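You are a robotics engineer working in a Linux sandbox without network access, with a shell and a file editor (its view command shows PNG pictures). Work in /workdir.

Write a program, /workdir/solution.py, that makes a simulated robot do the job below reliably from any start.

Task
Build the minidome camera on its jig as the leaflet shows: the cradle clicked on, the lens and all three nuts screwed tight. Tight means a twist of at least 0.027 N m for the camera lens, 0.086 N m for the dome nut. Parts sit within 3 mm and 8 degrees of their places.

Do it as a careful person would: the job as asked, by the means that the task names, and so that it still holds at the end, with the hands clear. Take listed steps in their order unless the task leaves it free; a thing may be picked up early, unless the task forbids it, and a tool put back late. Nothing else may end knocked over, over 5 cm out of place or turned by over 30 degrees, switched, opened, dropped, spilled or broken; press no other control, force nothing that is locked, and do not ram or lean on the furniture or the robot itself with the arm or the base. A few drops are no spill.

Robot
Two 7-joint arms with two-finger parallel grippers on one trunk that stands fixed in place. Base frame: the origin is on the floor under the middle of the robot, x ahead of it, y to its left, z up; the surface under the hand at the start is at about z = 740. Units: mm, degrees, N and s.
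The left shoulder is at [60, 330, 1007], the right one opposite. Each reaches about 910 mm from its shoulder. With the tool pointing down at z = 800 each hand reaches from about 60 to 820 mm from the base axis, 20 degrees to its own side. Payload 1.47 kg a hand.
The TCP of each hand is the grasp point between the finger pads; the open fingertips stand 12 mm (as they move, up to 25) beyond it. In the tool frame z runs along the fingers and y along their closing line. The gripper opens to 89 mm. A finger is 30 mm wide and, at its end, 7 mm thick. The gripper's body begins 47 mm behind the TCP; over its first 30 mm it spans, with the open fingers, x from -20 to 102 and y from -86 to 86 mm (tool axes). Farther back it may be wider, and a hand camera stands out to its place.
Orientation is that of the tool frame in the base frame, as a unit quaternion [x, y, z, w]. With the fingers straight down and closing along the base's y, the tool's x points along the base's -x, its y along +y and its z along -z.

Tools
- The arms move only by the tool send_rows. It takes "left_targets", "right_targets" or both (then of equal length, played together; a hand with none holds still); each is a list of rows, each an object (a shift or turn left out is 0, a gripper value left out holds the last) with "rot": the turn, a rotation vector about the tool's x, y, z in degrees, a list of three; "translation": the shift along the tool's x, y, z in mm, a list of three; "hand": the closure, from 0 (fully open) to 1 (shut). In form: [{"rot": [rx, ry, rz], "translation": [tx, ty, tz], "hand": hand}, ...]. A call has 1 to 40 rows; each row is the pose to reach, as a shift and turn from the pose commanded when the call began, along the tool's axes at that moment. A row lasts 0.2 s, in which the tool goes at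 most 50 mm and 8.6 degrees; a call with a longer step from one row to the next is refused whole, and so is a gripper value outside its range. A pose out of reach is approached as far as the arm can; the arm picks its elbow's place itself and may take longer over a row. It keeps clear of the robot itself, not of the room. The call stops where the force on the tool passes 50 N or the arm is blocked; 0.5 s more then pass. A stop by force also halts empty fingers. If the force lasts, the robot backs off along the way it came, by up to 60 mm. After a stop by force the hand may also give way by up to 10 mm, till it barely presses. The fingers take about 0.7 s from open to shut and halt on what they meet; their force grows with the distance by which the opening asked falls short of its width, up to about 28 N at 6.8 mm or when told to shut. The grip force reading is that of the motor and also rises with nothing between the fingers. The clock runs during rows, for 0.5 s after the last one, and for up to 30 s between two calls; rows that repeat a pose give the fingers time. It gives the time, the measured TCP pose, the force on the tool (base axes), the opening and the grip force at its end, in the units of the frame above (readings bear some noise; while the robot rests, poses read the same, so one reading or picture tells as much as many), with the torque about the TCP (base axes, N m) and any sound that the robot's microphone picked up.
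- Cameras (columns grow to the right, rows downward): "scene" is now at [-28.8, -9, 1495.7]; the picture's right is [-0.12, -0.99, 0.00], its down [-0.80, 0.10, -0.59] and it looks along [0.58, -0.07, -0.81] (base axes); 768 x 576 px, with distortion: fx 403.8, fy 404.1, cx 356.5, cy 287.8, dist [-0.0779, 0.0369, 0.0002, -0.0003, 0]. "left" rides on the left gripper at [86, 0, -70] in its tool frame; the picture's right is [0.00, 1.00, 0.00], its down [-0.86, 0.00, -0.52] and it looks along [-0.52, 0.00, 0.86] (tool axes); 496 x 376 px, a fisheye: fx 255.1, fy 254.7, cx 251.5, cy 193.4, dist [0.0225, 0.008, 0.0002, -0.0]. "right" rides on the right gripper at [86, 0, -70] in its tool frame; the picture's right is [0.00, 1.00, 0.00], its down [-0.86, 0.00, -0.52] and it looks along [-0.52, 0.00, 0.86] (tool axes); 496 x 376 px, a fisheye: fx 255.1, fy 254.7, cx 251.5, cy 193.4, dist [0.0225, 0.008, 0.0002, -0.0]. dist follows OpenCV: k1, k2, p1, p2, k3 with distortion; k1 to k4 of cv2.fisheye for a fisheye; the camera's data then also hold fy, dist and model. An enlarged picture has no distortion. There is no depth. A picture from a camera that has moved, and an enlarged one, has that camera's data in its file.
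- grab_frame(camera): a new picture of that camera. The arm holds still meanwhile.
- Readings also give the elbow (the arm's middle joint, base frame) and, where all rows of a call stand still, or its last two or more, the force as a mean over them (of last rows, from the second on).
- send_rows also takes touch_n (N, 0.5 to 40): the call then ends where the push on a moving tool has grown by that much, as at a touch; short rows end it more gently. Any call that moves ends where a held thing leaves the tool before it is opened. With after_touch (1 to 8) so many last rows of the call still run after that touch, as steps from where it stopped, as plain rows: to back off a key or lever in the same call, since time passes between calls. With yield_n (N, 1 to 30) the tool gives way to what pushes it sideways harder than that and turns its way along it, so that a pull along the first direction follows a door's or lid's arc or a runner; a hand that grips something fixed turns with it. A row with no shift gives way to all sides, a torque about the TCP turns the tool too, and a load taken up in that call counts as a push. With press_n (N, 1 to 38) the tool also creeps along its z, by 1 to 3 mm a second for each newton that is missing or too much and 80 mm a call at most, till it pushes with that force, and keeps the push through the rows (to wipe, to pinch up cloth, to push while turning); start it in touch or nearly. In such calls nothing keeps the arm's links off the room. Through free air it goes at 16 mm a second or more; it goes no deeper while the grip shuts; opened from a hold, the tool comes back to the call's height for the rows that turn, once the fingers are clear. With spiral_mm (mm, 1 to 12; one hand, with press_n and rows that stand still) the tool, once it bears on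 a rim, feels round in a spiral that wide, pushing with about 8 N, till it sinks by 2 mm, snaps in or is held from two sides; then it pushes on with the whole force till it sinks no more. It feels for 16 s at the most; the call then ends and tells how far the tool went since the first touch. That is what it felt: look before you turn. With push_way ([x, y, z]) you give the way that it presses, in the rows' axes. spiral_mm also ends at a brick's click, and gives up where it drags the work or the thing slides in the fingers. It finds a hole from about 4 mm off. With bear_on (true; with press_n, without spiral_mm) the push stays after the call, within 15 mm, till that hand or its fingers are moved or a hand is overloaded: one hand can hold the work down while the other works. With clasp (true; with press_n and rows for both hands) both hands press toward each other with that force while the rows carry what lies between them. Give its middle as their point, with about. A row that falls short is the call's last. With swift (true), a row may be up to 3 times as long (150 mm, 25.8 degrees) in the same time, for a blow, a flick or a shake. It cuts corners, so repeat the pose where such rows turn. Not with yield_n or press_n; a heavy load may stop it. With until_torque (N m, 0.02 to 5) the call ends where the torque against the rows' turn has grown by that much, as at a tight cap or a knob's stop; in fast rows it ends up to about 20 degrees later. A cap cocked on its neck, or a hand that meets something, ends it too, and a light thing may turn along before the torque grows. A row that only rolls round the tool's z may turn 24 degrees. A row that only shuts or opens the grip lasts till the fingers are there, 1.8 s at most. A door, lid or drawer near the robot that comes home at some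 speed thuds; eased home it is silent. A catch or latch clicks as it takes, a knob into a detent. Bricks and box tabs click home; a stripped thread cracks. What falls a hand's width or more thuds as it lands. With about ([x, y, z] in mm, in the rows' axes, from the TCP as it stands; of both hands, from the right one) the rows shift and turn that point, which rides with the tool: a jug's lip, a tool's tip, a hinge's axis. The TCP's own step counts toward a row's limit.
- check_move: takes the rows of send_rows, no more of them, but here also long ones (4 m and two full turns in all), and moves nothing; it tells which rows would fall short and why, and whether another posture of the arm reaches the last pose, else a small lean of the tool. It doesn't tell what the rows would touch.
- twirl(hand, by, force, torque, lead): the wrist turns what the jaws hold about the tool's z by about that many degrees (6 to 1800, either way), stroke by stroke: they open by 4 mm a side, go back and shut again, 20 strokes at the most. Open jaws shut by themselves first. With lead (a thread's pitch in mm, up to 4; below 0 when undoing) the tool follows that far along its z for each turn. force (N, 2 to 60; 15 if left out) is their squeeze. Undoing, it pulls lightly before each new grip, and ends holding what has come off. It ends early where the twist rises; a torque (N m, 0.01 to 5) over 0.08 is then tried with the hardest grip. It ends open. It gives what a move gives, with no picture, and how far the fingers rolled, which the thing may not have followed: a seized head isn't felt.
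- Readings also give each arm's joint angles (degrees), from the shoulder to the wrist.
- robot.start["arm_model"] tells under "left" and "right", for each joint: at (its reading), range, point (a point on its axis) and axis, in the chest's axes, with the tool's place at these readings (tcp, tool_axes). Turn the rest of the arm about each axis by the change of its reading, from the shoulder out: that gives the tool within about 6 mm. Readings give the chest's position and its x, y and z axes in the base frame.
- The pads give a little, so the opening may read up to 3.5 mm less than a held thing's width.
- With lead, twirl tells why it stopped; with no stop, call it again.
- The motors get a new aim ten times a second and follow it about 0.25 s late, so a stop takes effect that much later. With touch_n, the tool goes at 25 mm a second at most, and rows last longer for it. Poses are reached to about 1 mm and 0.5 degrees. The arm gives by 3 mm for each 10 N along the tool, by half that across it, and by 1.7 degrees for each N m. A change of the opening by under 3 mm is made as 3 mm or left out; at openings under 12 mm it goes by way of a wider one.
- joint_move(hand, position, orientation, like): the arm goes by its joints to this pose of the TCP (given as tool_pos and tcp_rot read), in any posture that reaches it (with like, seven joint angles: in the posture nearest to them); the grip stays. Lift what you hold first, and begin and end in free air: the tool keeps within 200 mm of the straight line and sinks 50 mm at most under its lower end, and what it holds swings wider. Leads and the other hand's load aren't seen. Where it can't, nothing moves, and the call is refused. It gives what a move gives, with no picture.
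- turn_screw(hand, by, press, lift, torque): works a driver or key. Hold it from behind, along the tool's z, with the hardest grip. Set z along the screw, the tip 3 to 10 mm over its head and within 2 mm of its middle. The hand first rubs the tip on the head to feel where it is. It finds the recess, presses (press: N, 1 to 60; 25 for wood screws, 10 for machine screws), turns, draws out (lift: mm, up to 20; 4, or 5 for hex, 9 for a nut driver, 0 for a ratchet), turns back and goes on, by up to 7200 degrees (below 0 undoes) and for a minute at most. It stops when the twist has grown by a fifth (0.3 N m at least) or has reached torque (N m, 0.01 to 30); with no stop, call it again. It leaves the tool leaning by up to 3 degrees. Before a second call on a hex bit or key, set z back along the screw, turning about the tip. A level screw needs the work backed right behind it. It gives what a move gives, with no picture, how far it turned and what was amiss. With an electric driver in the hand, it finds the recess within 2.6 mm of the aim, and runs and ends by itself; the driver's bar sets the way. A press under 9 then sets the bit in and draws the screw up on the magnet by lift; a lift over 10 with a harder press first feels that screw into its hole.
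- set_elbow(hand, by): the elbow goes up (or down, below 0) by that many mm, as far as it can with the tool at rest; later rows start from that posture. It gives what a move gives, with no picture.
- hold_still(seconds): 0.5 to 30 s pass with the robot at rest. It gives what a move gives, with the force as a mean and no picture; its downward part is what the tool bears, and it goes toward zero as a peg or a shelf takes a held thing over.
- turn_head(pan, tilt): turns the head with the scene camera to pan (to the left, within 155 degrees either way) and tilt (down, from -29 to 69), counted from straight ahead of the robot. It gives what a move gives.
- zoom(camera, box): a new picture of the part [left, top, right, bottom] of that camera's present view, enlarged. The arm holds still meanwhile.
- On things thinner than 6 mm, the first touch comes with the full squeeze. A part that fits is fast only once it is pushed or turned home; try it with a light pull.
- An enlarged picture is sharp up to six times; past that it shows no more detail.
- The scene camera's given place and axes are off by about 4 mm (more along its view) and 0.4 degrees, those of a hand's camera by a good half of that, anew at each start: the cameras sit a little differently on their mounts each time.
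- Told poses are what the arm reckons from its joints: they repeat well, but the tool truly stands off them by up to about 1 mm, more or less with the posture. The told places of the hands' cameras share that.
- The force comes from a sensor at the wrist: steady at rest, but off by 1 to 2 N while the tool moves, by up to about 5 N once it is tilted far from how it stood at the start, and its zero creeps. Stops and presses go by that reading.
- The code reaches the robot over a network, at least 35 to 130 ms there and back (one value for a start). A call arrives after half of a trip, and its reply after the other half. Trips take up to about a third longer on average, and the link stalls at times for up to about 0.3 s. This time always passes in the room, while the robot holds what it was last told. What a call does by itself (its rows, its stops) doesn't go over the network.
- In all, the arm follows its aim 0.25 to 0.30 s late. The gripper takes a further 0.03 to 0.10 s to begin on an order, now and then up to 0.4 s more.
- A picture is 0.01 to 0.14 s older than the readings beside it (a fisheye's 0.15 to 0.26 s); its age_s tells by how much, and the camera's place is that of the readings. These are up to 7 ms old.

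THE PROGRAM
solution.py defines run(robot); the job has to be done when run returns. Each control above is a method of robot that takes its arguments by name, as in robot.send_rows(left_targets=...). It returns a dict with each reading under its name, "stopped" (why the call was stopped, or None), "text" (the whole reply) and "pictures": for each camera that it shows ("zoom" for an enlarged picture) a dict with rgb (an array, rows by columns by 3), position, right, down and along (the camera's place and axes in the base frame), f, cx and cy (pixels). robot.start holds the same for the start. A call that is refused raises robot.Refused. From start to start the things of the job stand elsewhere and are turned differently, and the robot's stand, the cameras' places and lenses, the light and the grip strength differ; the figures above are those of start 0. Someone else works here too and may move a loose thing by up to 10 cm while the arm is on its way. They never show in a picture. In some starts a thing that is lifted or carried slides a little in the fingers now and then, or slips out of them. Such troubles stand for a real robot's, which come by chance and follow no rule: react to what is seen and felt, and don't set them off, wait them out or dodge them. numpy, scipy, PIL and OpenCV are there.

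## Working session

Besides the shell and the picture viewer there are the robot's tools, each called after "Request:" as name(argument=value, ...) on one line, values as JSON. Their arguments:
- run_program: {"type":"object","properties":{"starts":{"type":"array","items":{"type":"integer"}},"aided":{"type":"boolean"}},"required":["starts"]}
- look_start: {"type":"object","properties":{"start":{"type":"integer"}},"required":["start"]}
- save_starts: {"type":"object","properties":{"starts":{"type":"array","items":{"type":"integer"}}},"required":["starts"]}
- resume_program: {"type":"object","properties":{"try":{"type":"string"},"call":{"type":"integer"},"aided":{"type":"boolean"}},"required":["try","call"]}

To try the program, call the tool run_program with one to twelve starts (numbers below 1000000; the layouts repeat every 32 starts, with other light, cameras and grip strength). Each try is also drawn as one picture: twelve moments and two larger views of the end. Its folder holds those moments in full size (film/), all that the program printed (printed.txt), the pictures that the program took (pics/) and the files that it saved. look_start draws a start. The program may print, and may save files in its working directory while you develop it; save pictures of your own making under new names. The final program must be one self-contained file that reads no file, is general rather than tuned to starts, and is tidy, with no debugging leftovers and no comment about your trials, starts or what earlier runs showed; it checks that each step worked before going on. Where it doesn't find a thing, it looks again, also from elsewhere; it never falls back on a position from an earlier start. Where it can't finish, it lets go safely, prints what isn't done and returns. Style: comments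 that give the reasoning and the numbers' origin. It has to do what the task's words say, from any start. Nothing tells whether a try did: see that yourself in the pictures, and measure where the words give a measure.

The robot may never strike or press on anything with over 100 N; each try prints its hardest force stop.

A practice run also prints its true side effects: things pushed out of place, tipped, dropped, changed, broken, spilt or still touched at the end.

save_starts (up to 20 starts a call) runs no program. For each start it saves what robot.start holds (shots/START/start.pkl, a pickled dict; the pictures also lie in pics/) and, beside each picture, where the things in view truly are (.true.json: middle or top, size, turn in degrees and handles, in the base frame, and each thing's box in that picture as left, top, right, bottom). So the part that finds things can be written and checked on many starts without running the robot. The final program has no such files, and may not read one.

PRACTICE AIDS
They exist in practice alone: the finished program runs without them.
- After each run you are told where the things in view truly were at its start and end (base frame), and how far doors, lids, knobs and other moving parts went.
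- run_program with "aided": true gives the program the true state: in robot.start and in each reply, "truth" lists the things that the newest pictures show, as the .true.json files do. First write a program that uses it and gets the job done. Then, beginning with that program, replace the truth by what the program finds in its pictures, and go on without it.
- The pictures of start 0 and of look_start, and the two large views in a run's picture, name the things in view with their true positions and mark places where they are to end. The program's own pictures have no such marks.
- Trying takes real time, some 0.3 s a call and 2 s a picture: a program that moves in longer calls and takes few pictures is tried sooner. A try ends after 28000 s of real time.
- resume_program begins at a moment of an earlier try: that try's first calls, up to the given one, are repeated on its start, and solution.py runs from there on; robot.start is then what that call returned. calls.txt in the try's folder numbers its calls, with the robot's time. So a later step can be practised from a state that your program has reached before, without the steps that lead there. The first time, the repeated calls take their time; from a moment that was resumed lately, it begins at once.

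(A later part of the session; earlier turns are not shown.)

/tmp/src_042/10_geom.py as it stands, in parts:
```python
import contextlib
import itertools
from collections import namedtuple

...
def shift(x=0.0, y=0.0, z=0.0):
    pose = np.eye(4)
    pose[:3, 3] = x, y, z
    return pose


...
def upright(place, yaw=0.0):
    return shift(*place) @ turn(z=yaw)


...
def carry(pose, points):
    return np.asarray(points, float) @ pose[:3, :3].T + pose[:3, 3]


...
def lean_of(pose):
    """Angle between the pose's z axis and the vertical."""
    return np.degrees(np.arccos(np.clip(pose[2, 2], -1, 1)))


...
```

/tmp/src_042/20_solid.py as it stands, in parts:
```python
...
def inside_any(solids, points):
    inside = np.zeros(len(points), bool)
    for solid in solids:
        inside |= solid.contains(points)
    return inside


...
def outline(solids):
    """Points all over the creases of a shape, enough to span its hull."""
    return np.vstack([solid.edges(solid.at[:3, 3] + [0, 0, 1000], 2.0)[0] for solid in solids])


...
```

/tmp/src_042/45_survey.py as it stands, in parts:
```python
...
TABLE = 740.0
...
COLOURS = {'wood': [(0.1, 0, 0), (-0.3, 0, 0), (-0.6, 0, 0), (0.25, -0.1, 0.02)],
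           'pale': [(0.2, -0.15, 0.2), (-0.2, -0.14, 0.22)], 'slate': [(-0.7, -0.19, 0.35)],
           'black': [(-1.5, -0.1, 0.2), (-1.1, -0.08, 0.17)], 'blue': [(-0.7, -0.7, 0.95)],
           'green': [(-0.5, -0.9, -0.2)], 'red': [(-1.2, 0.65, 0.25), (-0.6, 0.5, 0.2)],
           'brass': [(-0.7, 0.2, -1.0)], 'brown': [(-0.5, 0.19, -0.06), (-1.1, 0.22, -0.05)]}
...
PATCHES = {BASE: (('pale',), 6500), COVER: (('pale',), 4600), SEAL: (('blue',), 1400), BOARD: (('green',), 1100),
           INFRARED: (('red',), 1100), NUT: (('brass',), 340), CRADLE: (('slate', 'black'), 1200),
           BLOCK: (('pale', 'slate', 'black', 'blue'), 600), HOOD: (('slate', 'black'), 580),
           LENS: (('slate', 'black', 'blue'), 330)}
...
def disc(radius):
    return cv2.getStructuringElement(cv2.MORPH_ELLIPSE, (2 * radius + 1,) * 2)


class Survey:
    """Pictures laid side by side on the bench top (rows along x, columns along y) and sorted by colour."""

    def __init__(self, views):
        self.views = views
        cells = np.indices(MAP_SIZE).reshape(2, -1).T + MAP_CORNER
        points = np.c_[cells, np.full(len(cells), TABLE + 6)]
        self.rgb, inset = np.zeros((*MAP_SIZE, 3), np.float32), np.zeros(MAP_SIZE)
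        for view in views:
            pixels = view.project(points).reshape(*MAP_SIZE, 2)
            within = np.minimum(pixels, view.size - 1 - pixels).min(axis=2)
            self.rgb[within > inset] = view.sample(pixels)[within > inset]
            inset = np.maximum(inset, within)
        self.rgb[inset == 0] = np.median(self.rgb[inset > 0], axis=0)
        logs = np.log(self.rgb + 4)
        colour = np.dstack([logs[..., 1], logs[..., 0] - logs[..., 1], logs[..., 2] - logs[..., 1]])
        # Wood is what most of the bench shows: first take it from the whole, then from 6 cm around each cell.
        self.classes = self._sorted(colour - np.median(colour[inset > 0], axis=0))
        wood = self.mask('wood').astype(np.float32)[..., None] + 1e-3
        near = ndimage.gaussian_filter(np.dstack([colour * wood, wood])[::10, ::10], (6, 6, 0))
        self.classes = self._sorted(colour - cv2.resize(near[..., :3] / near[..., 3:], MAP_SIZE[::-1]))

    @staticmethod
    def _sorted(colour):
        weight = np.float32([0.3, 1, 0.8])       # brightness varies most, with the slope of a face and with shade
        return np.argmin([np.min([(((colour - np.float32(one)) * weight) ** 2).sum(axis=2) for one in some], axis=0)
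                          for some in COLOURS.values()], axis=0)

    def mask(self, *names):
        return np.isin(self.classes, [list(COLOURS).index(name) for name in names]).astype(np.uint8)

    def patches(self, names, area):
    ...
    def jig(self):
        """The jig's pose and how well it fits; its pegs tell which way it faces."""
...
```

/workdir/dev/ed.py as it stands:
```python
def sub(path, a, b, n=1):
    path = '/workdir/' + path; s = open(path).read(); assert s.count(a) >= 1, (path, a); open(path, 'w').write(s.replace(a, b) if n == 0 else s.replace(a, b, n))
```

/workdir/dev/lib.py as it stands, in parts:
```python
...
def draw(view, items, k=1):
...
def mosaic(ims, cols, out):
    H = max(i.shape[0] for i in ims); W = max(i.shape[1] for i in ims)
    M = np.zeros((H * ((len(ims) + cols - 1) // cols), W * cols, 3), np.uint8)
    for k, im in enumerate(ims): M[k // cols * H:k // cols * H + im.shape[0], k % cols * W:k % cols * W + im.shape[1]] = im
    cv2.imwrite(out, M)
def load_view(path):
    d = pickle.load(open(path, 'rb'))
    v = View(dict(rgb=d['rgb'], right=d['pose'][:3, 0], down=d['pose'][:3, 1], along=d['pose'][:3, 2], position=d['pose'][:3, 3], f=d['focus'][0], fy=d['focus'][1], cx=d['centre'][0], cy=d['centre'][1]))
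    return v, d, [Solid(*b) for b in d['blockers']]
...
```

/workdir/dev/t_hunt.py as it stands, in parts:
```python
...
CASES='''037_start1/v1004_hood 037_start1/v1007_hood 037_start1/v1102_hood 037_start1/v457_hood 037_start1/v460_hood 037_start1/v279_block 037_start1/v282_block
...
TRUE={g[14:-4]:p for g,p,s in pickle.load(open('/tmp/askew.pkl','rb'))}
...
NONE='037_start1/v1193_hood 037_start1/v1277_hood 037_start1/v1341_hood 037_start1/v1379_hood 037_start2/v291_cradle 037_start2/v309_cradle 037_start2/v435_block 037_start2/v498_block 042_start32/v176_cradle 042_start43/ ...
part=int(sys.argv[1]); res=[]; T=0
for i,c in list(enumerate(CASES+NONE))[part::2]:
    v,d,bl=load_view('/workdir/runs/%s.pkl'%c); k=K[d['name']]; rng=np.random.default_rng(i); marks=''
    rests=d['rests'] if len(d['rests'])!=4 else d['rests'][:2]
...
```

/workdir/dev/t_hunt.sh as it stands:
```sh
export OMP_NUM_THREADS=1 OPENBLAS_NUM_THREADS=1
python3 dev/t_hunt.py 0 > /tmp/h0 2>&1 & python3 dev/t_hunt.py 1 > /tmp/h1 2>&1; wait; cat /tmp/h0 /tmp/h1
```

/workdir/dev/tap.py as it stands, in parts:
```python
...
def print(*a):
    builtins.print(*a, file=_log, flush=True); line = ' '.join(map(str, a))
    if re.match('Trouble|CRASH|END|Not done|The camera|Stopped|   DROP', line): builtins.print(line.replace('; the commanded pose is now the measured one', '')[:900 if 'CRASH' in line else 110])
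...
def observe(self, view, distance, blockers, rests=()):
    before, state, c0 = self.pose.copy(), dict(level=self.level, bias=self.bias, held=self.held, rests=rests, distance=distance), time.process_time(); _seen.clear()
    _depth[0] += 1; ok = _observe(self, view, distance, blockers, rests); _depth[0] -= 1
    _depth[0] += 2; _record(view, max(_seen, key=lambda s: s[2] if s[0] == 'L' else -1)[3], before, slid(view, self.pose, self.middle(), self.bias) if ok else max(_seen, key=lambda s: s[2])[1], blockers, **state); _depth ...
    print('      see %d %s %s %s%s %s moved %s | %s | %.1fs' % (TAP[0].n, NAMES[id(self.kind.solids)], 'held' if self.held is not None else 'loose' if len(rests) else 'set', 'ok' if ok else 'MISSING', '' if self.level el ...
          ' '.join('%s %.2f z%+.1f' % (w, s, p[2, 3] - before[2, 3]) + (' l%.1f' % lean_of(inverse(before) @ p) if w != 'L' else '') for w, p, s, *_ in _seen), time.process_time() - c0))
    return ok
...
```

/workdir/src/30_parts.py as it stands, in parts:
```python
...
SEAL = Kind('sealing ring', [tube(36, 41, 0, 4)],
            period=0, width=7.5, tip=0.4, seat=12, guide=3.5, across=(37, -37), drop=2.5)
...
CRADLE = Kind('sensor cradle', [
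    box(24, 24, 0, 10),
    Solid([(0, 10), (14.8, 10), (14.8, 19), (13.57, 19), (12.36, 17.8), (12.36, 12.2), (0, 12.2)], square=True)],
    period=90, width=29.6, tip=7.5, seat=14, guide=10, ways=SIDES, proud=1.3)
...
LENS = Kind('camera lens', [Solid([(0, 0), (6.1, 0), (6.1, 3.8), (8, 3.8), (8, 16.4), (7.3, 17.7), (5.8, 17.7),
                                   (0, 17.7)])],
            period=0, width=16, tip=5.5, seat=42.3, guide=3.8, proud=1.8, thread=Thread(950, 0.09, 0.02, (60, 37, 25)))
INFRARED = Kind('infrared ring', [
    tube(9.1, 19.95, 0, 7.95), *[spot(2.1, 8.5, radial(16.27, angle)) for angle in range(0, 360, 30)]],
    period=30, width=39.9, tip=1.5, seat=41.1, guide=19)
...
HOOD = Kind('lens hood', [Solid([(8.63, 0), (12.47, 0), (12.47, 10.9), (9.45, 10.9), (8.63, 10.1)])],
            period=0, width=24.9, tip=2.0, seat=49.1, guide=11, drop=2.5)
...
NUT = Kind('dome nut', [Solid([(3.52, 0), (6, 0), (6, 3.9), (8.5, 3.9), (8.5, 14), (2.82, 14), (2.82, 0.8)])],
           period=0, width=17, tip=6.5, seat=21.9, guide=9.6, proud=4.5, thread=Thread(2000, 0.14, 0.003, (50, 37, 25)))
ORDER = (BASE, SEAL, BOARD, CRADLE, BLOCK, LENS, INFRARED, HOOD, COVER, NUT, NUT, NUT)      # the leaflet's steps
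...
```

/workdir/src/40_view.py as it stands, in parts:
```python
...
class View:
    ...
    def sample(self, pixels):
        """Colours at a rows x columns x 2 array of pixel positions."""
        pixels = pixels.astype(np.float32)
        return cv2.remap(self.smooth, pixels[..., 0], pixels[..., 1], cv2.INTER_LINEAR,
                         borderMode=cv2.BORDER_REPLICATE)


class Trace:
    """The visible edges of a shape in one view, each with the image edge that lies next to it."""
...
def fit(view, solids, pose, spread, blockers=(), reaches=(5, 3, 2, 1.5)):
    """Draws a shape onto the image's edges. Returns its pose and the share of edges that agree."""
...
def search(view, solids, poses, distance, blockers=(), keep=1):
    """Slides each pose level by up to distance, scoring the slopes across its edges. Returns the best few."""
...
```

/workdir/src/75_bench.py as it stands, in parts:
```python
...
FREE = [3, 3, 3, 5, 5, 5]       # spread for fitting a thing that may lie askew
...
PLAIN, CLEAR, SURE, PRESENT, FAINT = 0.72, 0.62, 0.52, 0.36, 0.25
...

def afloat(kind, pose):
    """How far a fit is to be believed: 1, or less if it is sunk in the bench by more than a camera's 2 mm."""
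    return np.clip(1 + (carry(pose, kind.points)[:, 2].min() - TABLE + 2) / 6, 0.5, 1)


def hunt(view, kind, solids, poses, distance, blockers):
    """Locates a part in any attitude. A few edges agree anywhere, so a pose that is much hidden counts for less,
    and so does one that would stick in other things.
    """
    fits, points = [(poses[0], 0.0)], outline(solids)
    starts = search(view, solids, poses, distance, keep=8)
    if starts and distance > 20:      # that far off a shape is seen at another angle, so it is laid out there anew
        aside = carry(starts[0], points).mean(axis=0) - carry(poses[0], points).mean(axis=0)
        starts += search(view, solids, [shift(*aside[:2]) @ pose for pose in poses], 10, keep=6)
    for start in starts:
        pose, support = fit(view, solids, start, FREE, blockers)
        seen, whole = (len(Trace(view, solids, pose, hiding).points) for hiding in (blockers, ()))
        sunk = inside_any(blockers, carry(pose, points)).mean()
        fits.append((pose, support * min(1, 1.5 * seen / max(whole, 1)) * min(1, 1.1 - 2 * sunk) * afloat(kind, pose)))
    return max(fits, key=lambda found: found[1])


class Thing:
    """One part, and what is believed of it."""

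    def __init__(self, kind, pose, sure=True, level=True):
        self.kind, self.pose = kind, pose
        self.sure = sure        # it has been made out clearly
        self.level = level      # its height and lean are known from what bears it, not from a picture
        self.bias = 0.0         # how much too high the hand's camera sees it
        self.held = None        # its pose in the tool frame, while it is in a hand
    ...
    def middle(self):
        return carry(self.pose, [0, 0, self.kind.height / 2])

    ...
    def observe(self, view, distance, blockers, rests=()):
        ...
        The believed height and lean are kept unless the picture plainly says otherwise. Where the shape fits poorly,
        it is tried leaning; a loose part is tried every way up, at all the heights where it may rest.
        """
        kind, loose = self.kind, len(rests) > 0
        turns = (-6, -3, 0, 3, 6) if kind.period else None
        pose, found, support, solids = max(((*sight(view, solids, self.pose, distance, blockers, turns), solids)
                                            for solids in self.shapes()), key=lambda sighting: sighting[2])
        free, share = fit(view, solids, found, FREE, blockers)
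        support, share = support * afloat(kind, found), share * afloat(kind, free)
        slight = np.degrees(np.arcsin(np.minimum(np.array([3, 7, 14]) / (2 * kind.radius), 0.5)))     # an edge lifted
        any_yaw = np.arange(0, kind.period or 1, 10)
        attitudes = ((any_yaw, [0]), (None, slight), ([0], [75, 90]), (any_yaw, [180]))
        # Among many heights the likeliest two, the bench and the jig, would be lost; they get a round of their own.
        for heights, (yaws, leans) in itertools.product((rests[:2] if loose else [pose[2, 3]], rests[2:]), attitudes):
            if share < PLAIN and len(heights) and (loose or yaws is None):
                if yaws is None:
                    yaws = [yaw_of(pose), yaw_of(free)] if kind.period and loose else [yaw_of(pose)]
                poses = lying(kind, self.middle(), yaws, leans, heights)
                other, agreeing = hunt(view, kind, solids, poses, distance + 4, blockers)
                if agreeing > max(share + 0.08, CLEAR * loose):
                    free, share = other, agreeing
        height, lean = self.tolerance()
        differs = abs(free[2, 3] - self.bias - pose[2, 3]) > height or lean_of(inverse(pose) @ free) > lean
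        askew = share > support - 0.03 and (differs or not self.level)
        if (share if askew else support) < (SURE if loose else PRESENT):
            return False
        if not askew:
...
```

View /workdir/pics/a.png

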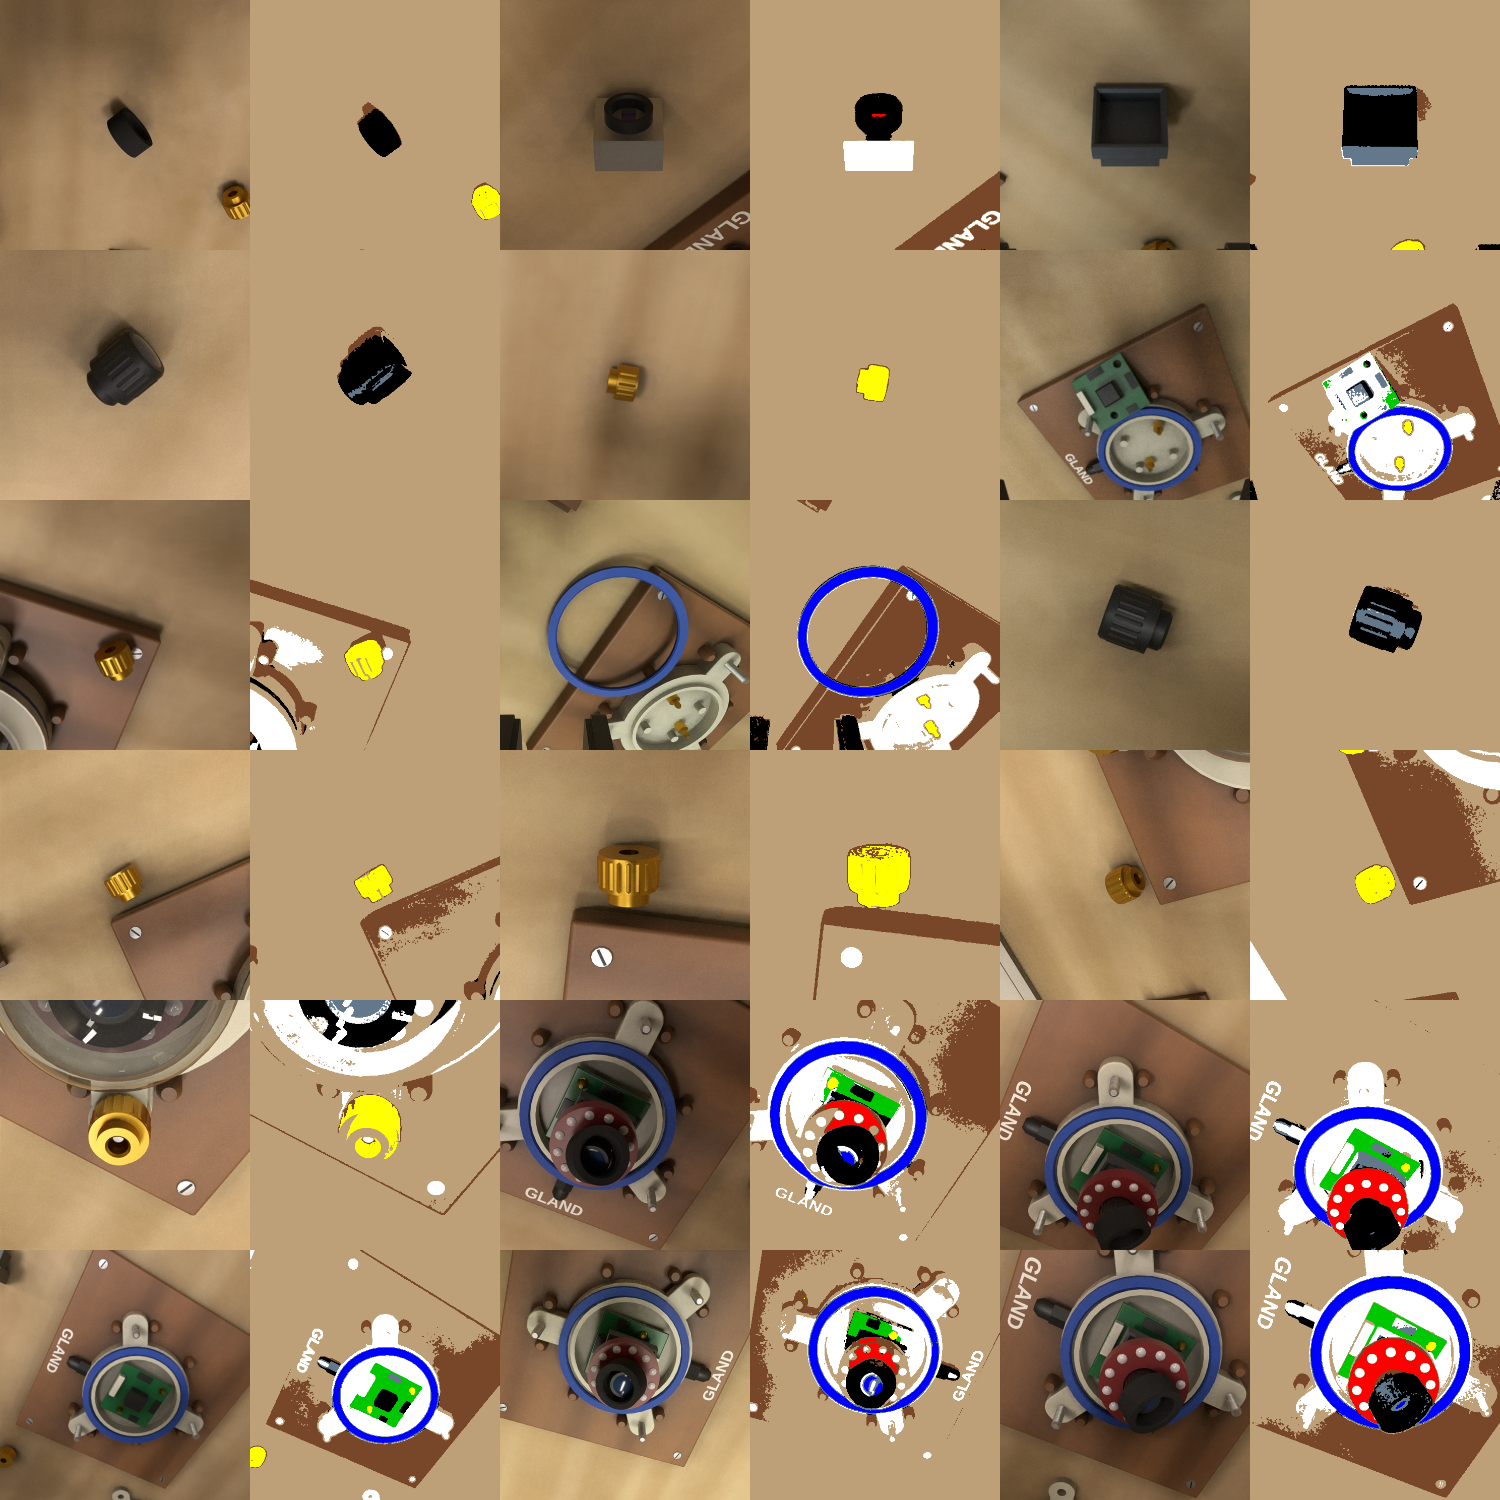

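```bash
cd /workdir && cat > /tmp/e4.py <<'E'
exec(open('dev/ed.py').read())
sub('src/10_geom.py', "import contextlib\n", "import contextlib\nimport copy\n")
sub('src/45_survey.py', """class Survey:
""", """def log_colour(rgb):
    red, green, blue = np.log(rgb + 4).transpose(2, 0, 1)
    return np.dstack([green, red - green, blue - green])


def classify(colour):
    \"\"\"The name of the nearest colour, for each pixel.\"\"\"
    weight = np.float32([0.3, 1, 0.8])       # brightness varies most, with the slope of a face and with shade
    misses = [np.min([(((colour - np.float32(one)) * weight) ** 2).sum(axis=2) for one in some], axis=0)
              for some in COLOURS.values()]
    return np.array(list(COLOURS))[np.argmin(misses, axis=0)]


def stencil_of(view, kind):
    \"\"\"The view in black and white: 100 where it has a part's colours. Most of it is taken to be wood or jig.\"\"\"
    colour = log_colour(view.smooth)
    mask = np.isin(classify(colour - np.median(colour, axis=(0, 1))), PATCHES[kind][0]).astype(np.float32)
    stencil = copy.copy(view)
    stencil.smooth = cv2.GaussianBlur(100 * cv2.morphologyEx(np.dstack([mask] * 3), cv2.MORPH_CLOSE, disc(2)), (0, 0), 2)
    stencil.grain = 1.0
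    return stencil


class Survey:
""")
sub('src/45_survey.py', """        logs = np.log(self.rgb + 4)
        colour = np.dstack([logs[..., 1], logs[..., 0] - logs[..., 1], logs[..., 2] - logs[..., 1]])
""", """        colour = log_colour(self.rgb)
""")
sub('src/45_survey.py', "self._sorted(", "classify(", 0)
s=open('src/45_survey.py').read(); a=s.index("    @staticmethod\n    def _sorted"); b=s.index("    def mask(self"); s=s[:a]+s[b:]
s=s.replace("np.isin(self.classes, [list(COLOURS).index(name) for name in names])","np.isin(self.classes, names)")
open('src/45_survey.py','w').write(s)
s=open('src/75_bench.py').read(); a=s.index("def hunt("); b=s.index("class Thing:")
s=s[:a]+'''def hunt(view, stencil, kind, solids, poses, distance, blockers):
    """Locates a part in any attitude, by its edges and by the stencil of its colour, if there is one.

    A few edges agree anywhere, so a pose that is much hidden counts for less, and so does one that would stick in
    other things or has the wrong colour.
    """
    fits, points = [(poses[0], 0.0)], outline(solids)
    starts = search(stencil or view, solids, poses, distance, keep=6)
    if starts:      # off its place a shape is seen at another angle, so it is laid out anew where it seems to be
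        aside = carry(starts[0], points).mean(axis=0) - carry(poses[0], points).mean(axis=0)
        starts += search(view, solids, [shift(*aside[:2]) @ pose for pose in poses], min(distance, 6), keep=6)
    for start in starts:
        pose, support = fit(view, solids, start, FREE, blockers)
        seen, whole = (Trace(view, solids, pose, hiding).pixels for hiding in (blockers, ()))
        if len(seen):
            sunk = inside_any(blockers, carry(pose, points)).mean()
            coloured = np.mean(stencil.sample(seen[None]) > 5) if stencil else 1
            doubts = np.minimum([1.5 * len(seen) / len(whole), 1.1 - 2 * sunk, 0.3 + coloured, afloat(kind, pose)], 1)
            fits.append((pose, support * doubts.prod()))
    return max(fits, key=lambda found: found[1])


'''+s[b:]
open('src/75_bench.py','w').write(s)
sub('src/75_bench.py', """        attitudes = (""", """        stencil = stencil_of(view, kind) if loose and share < PLAIN and kind in (SEAL, CRADLE, LENS, HOOD, NUT) else None
        attitudes = (""")
sub('src/75_bench.py', "hunt(view, kind, solids, poses, distance + 4", "hunt(view, stencil, kind, solids, poses, distance + 4")
E
python3 /tmp/e4.py; sh dev/t_hunt.sh
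```

```text
042_start47/v523_nut 16 2 WW
037_start1/v1341_hood 40 12 F
029_start13/v434_hood 40 12 F
{'+': 42, '-': 0, 'W': 2, 'n': 4, 'F': 2} 215s
042_start32/v183_cradle 16 2 +-
037_start1/v1277_hood 40 12 F
{'+': 43, '-': 1, 'W': 0, 'n': 5, 'F': 1} 270s
```

```bash
cd /workdir && cat > /tmp/d6.py <<'E'
__file__='/workdir/dev/lib.py'
exec(open('dev/lib.py').read())
import sys
K={(k.name.split()[-1] if k is not INFRARED else 'ir'):k for k in ORDER}
_h=hunt
def hunt(*a):
    o=_h(*a); print('   hunt',o[0][:3,3],'lean %.0f %.2f'%(lean_of(o[0]),o[1])); return o
ims=[]
for c in sys.argv[1:]:
    v,d,bl=load_view('runs/%s.pkl'%c); k=K[d['name']]; t=Thing(k,d['before'].copy()); print(c)
    ok=t.observe(v,d['distance'],bl,d['rests'] if len(d['rests'])!=4 else d['rests'][:2]); print(ok,t.pose[:3,3],lean_of(t.pose))
    ims+=[draw(v,[(k.solids,t.pose,bl)]), cv2.resize(np.uint8(stencil_of(v,k).smooth*2),tuple(v.size))]
mosaic(ims,4,'pics/a.png')
E
python3 /tmp/d6.py 042_start47/v523_nut 037_start1/v1341_hood 029_start13/v434_hood 037_start1/v1277_hood
```

```text
042_start47/v523_nut
   hunt [ 638.43 -169.83  736.76] lean 1 0.43
   hunt [ 638.45 -170.16  737.2 ] lean 1 0.46
   hunt [ 636.79 -180.7   746.85] lean 75 0.30
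   hunt [ 638.61 -170.1   754.85] lean 179 0.62
True [ 638.9  -171.36  740.  ] 0.0
037_start1/v1341_hood
True [638.64  -8.71 764.43] 88.68465069299258
029_start13/v434_hood
   hunt [ 647.33 -138.63  740.  ] lean 0 0.00
   hunt [ 646.67 -138.63  741.5 ] lean 7 0.00
   hunt [ 648.46 -158.67  750.45] lean 76 0.34
   hunt [ 647.33 -138.63  750.9 ] lean 180 0.00
   hunt [ 651.12 -145.46  819.04] lean 7 0.42
   hunt [ 648.05 -139.09  807.08] lean 21 0.82
True [ 648.05 -139.09  807.08] 21.116405549096026
037_start1/v1277_hood
   hunt [614.63 -54.26 747.51] lean 5 0.05
   hunt [646.33 -55.45 741.5 ] lean 7 0.00
   hunt [689.4  -61.27 761.95] lean 70 0.07
   hunt [614.01 -54.5  758.88] lean 175 0.07
   hunt [655.35 -38.77 818.04] lean 7 0.30
   hunt [654.87 -32.86 820.85] lean 33 0.29
   hunt [658.94 -35.06 766.36] lean 72 0.16
   hunt [651.33 -39.26 815.87] lean 164 0.37
True [649.95 -58.26 775.55] 85.68750788987809
```

View /workdir/pics/a.png

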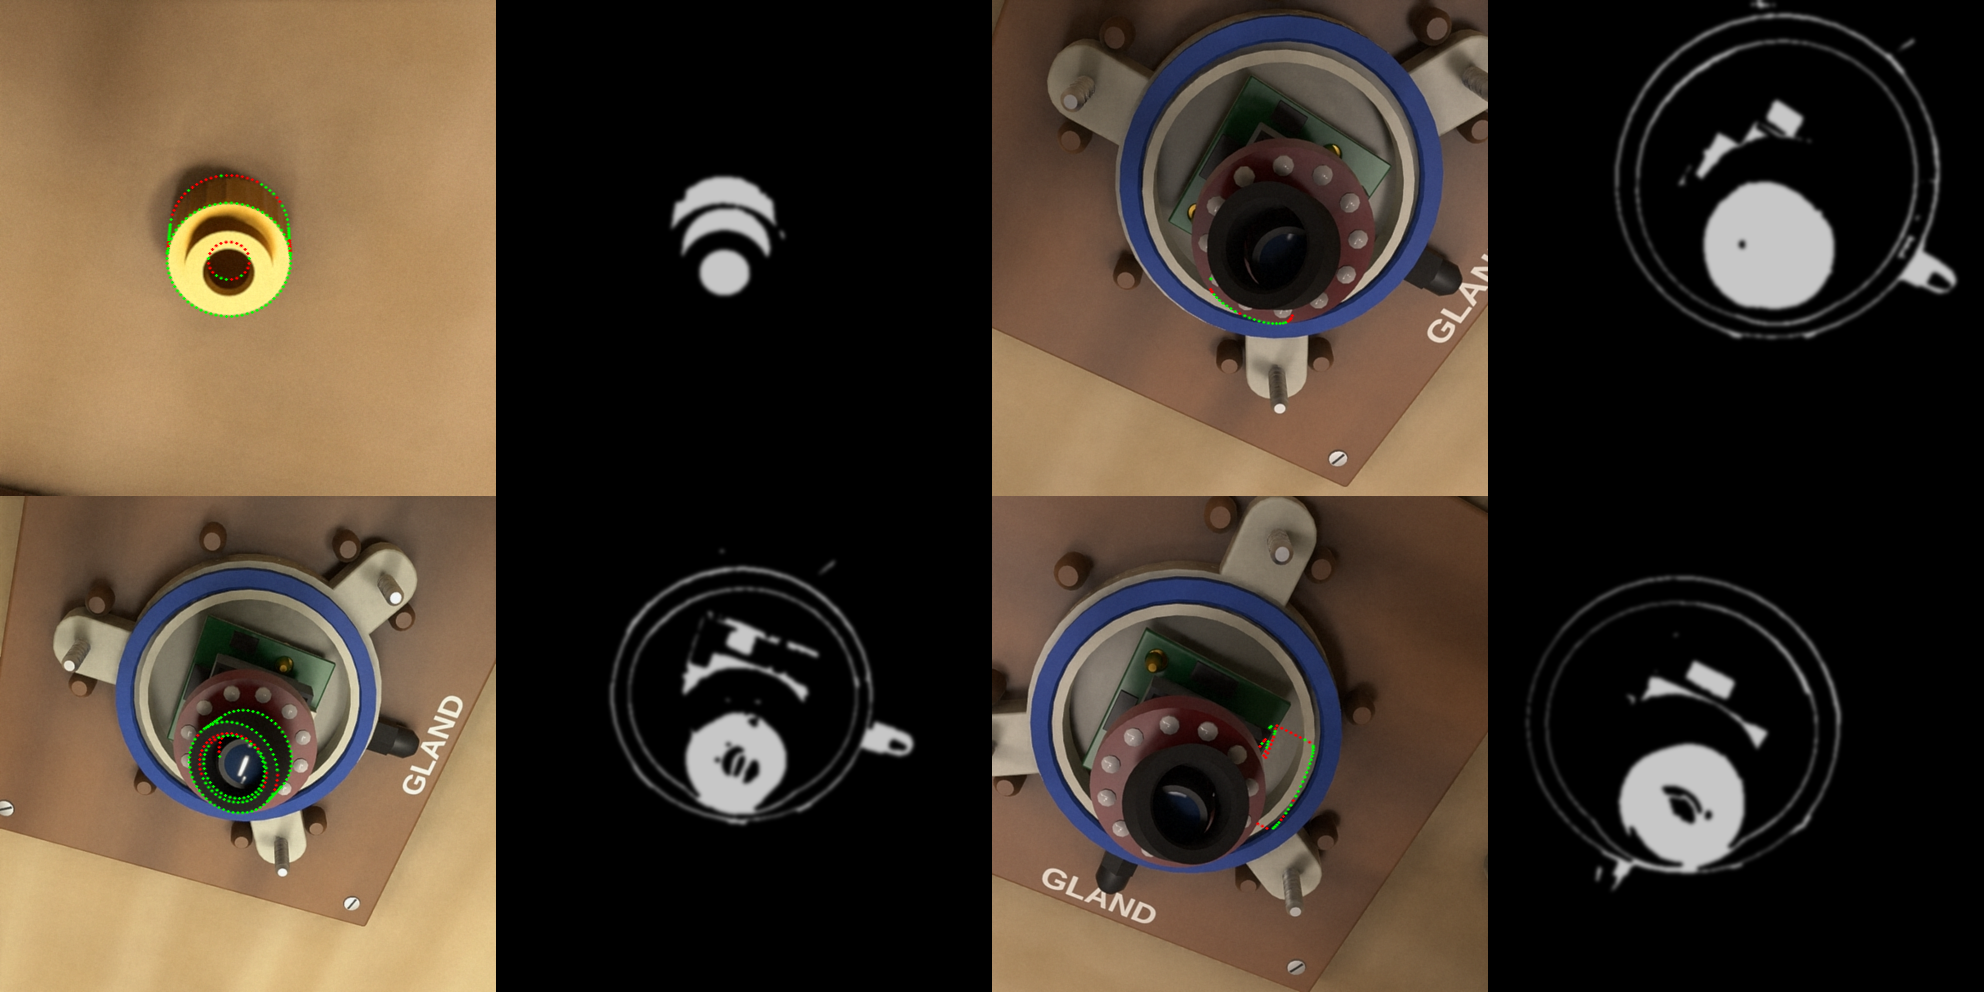

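```bash
cd /workdir && cat > /tmp/e5.py <<'E'
exec(open('dev/ed.py').read())
sub('src/45_survey.py', """    mask = np.isin(classify(colour - np.median(colour, axis=(0, 1))), PATCHES[kind][0]).astype(np.float32)
    stencil = copy.copy(view)
    stencil.smooth = cv2.GaussianBlur(100 * cv2.morphologyEx(np.dstack([mask] * 3), cv2.MORPH_CLOSE, disc(2)), (0, 0), 2)
    stencil.grain = 1.0
""", """    mask = np.isin(classify(colour - np.median(colour, axis=(0, 1))), PATCHES[kind][0])
    if kind is NUT:      # where brass glares, its colour is washed out
        mask |= view.smooth[..., 0] > 245
    mask = cv2.morphologyEx(np.dstack([mask] * 3).astype(np.float32), cv2.MORPH_CLOSE, disc(2))
    stencil = copy.copy(view)
    stencil.smooth, stencil.grain = cv2.GaussianBlur(100 * mask, (0, 0), 2), 1.0
""")
s=open('src/75_bench.py').read(); a=s.index("def afloat("); b=s.index("class Thing:")
s=s[:a]+'''def credit(view, kind, pose, blockers, stencil=None):
    """How far to believe a fit, up to 1. A few edges agree anywhere, so a pose that is much hidden counts for less.

    So does one that would stick in other things, or in the bench by more than the 2 mm that a camera may misjudge,
    and one that is off the stencil of the part's colour.
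    """
    seen, whole = (Trace(view, kind.solids, pose, hiding).pixels for hiding in (blockers, ()))
    if not len(seen):
        return 0.0
    points = carry(pose, outline(kind.solids))
    coloured = np.mean(stencil.sample(seen[None]) > 5) if stencil else 1.0
    return np.clip([1.5 * len(seen) / len(whole), 1.1 - 2 * inside_any(blockers, points).mean(),
                    1 + (points[:, 2].min() - TABLE + 2) / 6, 0.3 + coloured], 0, 1).prod()


def hunt(view, kind, solids, poses, distance, blockers, stencil):
    """Locates a part in any attitude. Returns its pose and the share of its edges that agree, times its credit."""
    starts = search(stencil or view, solids, poses, distance, keep=6)
    if starts:      # off its place a shape is seen at another angle, so it is laid out anew where it seems to be
        aside = carry(starts[0], kind.points).mean(axis=0) - carry(poses[0], kind.points).mean(axis=0)
        starts += search(view, solids, [shift(*aside[:2]) @ pose for pose in poses], min(distance, 6), keep=6)
    fits = [fit(view, solids, start, FREE, blockers) for start in starts]
    return max(((pose, support * credit(view, kind, pose, blockers, stencil)) for pose, support in fits),
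               key=lambda found: found[1], default=(poses[0], 0.0))


'''+s[b:]
open('src/75_bench.py','w').write(s)
sub('src/75_bench.py', """        support, share = support * afloat(kind, found), share * afloat(kind, free)
""", """        if loose:
            support, share = support * credit(view, kind, found, blockers), share * credit(view, kind, free, blockers)
""")
sub('src/75_bench.py', "hunt(view, stencil, kind, solids, poses, distance + 4, blockers)", "hunt(view, kind, solids, poses, distance + 4, blockers, stencil)")
E
python3 /tmp/e5.py; sh dev/t_hunt.sh
cat > /tmp/d7.py <<'E'
__file__='/workdir/dev/lib.py'
exec(open('dev/lib.py').read())
K={(k.name.split()[-1] if k is not INFRARED else 'ir'):k for k in ORDER}
n=0
for g in sorted(glob.glob('/workdir/runs/038*/v*.pkl')+glob.glob('/workdir/runs/04[01]*/v*.pkl')+glob.glob('/workdir/runs/042*/v[0-4]??_*.pkl')):
    if g.split('_')[-1][:-4] not in K: continue
    v,d,bl=load_view(g)
    if 'rests' not in d or not len(d['rests']): continue
    k=K[d['name']]; p,s=fit(v,k.solids,d['at'],[3,3,2,0,0,3],bl); c=credit(v,k,p,bl); n+=1
    if c<0.97 and s>0.5: print(g[14:-4],p[:3,3],'%.2f x %.2f'%(s,c))
print(n)
E
python3 /tmp/d7.py
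```

```text
029_start13/v434_hood 40 12 F
{'+': 44, '-': 0, 'W': 0, 'n': 5, 'F': 1} 232s
042_start32/v183_cradle 16 2 +-
042_start32/v584_nut 16 2 WW
{'+': 41, '-': 1, 'W': 2, 'n': 6, 'F': 0} 274s
038_start5/v128_board [534.04  56.06 737.81] 0.85 x 0.97
040_start3/v071_board [725.56 240.75 737.04] 0.84 x 0.84
042_start32/v095_board [606.04 176.69 736.87] 0.74 x 0.81
042_start43/v221_block [601.97 155.1  753.42] 0.73 x 0.22
042_start43/v223_block [603.55 155.99 757.79] 0.73 x 0.93
042_start47/v136_board [624.32 176.47 737.31] 0.85 x 0.88
042_start47/v158_board [643.74  66.81 736.12] 0.80 x 0.62
042_start47/v166_board [644.17  66.68 737.1 ] 0.83 x 0.85
449
```

```bash
cd /workdir && cat > /tmp/e6.py <<'E'
exec(open('dev/ed.py').read())
sub('src/75_bench.py', """    So does one that would stick in other things, or in the bench by more than the 2 mm that a camera may misjudge,
    and one that is off the stencil of the part's colour.
""", """    So does one that would stick in other things, and one that is off the stencil of the part's colour. A lens or nut
    that stands on its head looks like an upright one sunk by 4 mm, twice what the camera may misjudge.
""")
sub('src/75_bench.py', """    return np.clip([1.5 * len(seen) / len(whole), 1.1 - 2 * inside_any(blockers, points).mean(),
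                    1 + (points[:, 2].min() - TABLE + 2) / 6, 0.3 + coloured], 0, 1).prod()
""", """    sunk = TABLE - 2 - points[:, 2].min() if kind.thread else 0.0
    return np.clip([1.5 * len(seen) / len(whole), 1.1 - 2 * inside_any(blockers, points).mean(), 0.3 + coloured,
                    1 - sunk / 6], 0, 1).prod()
""")
s=open('/tmp/d6.py').read().replace("t=Thing(k,d['before'].copy())","t=Thing(k,upright([*(Thing(k,d['at']).middle()[:2]+3),740]))"); open('/tmp/d6b.py','w').write(s)
E
python3 /tmp/e6.py; python3 /tmp/d6b.py 042_start32/v584_nut 042_start32/v183_cradle
```

```text
042_start32/v584_nut
   hunt [796.63 -87.08 743.12] lean 1 0.45
   hunt [801.85 -81.63 746.98] lean 33 0.52
   hunt [804.36 -79.55 746.54] lean 90 0.81
True [804.39 -79.53 748.43] 89.81203588833989
042_start32/v183_cradle
   hunt [514.32 -11.61 743.4 ] lean 6 0.35
   hunt [513.09 -14.42 742.84] lean 4 0.39
   hunt [512.9    5.98 752.01] lean 75 0.74
True [512.9    6.31 751.63] 74.55517550751252
```

View /workdir/pics/a.png

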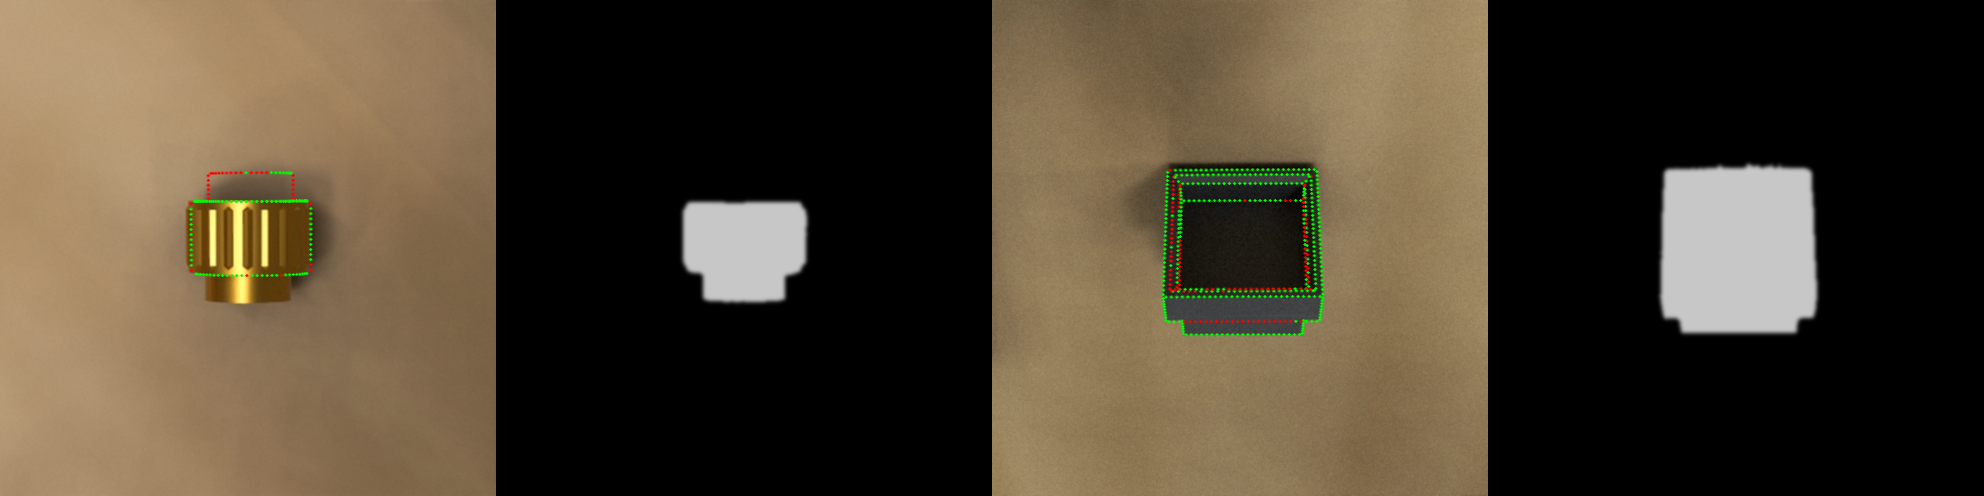

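```bash
cd /workdir && cat > /tmp/e7.py <<'E'
exec(open('dev/ed.py').read())
sub('src/75_bench.py', """    return np.clip([1.5 * len(seen) / len(whole), 1.1 - 2 * inside_any(blockers, points).mean(), 0.3 + coloured,
                    1 - sunk / 6], 0, 1).prod()
""", """    return np.clip([1.5 * len(seen) / len(whole), 1.1 - 2 * inside_any(blockers, points).mean(),
                    1.5 * coloured - 0.45, 1 - sunk / 6], 0, 1).prod()
""")
E
python3 /tmp/e7.py; sh dev/t_hunt.sh
```

```text
038_start14/v168_lens 16 2 --
042_start32/v179_cradle 40 2 --
042_start32/v569_nut 16 2 --
042_start43/v343_lens 40 2 --
029_start13/v434_hood 40 12 F
{'+': 36, '-': 8, 'W': 0, 'n': 5, 'F': 1} 233s
038_start14/v172_lens 16 2 --
042_start32/v183_cradle 16 2 +-
042_start43/v328_lens 16 2 -+
{'+': 40, '-': 4, 'W': 0, 'n': 6, 'F': 0} 274s
```

```bash
cd /workdir && cat > /tmp/d8.py <<'E'
s=open('/workdir/dev/t_hunt.py').read(); exec(s[:s.index('part=int')])
ims=[]
for c in CASES:
    v,d,bl=load_view('/workdir/runs/%s.pkl'%c); k=K[d['name']]
    if k not in (SEAL,CRADLE,LENS,HOOD,NUT): continue
    p,s=fit(v,k.solids,TRUE[c],FREE,bl); st=stencil_of(v,k); px=Trace(v,k.solids,p,bl).pixels
    a=st.sample(px[None]); print(c,'%.2f'%s,['%.2f'%np.mean(a>t) for t in (0.2,1,5)])
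    if np.mean(a>5)<0.95:
        m=px.mean(0).astype(int); cut=lambda im: cv2.getRectSubPix(im,(200,200),tuple(map(float,m)))
        ims+=[cut(draw(v,[(k.solids,p,bl)])),cut(np.uint8(st.smooth*2))]
mosaic(ims,8,'/workdir/pics/a.png')
E
python3 /tmp/d8.py
```

```text
037_start1/v1004_hood 0.76 ['1.00', '1.00', '0.97']
037_start1/v1007_hood 0.87 ['1.00', '1.00', '1.00']
037_start1/v1102_hood 0.78 ['1.00', '1.00', '0.92']
037_start1/v457_hood 0.79 ['1.00', '1.00', '0.93']
037_start1/v460_hood 0.70 ['1.00', '0.99', '0.93']
037_start2/v238_cradle 0.70 ['1.00', '1.00', '1.00']
037_start2/v333_cradle 0.83 ['1.00', '0.98', '0.94']
037_start2/v336_cradle 0.79 ['1.00', '1.00', '0.97']
038_start14/v168_lens 0.67 ['0.78', '0.73', '0.65']
038_start14/v172_lens 0.71 ['1.00', '0.92', '0.82']
042_start32/v1001_nut 0.76 ['1.00', '1.00', '0.97']
042_start32/v1004_nut 0.87 ['1.00', '1.00', '1.00']
042_start32/v1157_nut 0.91 ['1.00', '1.00', '1.00']
042_start32/v1160_nut 0.84 ['1.00', '1.00', '1.00']
042_start32/v179_cradle 0.70 ['0.87', '0.87', '0.83']
042_start32/v183_cradle 0.74 ['1.00', '1.00', '0.99']
042_start32/v569_nut 0.82 ['0.84', '0.81', '0.80']
042_start32/v584_nut 0.78 ['1.00', '1.00', '0.98']
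042_start32/v616_nut 0.76 ['0.94', '0.91', '0.91']
042_start32/v676_nut 0.81 ['1.00', '1.00', '1.00']
042_start32/v679_nut 0.85 ['1.00', '1.00', '1.00']
042_start41/v117_ring 0.87 ['1.00', '1.00', '1.00']
042_start41/v148_ring 0.87 ['1.00', '1.00', '1.00']
042_start43/v328_lens 0.64 ['0.97', '0.95', '0.89']
042_start43/v343_lens 0.71 ['0.98', '0.94', '0.84']
042_start43/v373_lens 0.66 ['1.00', '0.99', '0.97']
042_start47/v574_nut 0.85 ['1.00', '1.00', '1.00']
042_start47/v577_nut 0.84 ['0.99', '0.98', '0.95']
042_start47/v598_nut 0.81 ['1.00', '1.00', '0.98']
042_start47/v625_nut 0.87 ['1.00', '1.00', '1.00']
042_start47/v729_nut 0.84 ['0.95', '0.93', '0.90']
042_start47/v733_nut 0.84 ['1.00', '1.00', '1.00']
042_start47/v559_nut 0.85 ['0.99', '0.97', '0.95']
042_start32/v511_nut 0.70 ['1.00', '1.00', '0.96']
042_start47/v523_nut 0.71 ['0.99', '0.98', '0.94']
042_start47/v541_nut 0.81 ['1.00', '0.99', '0.99']
```

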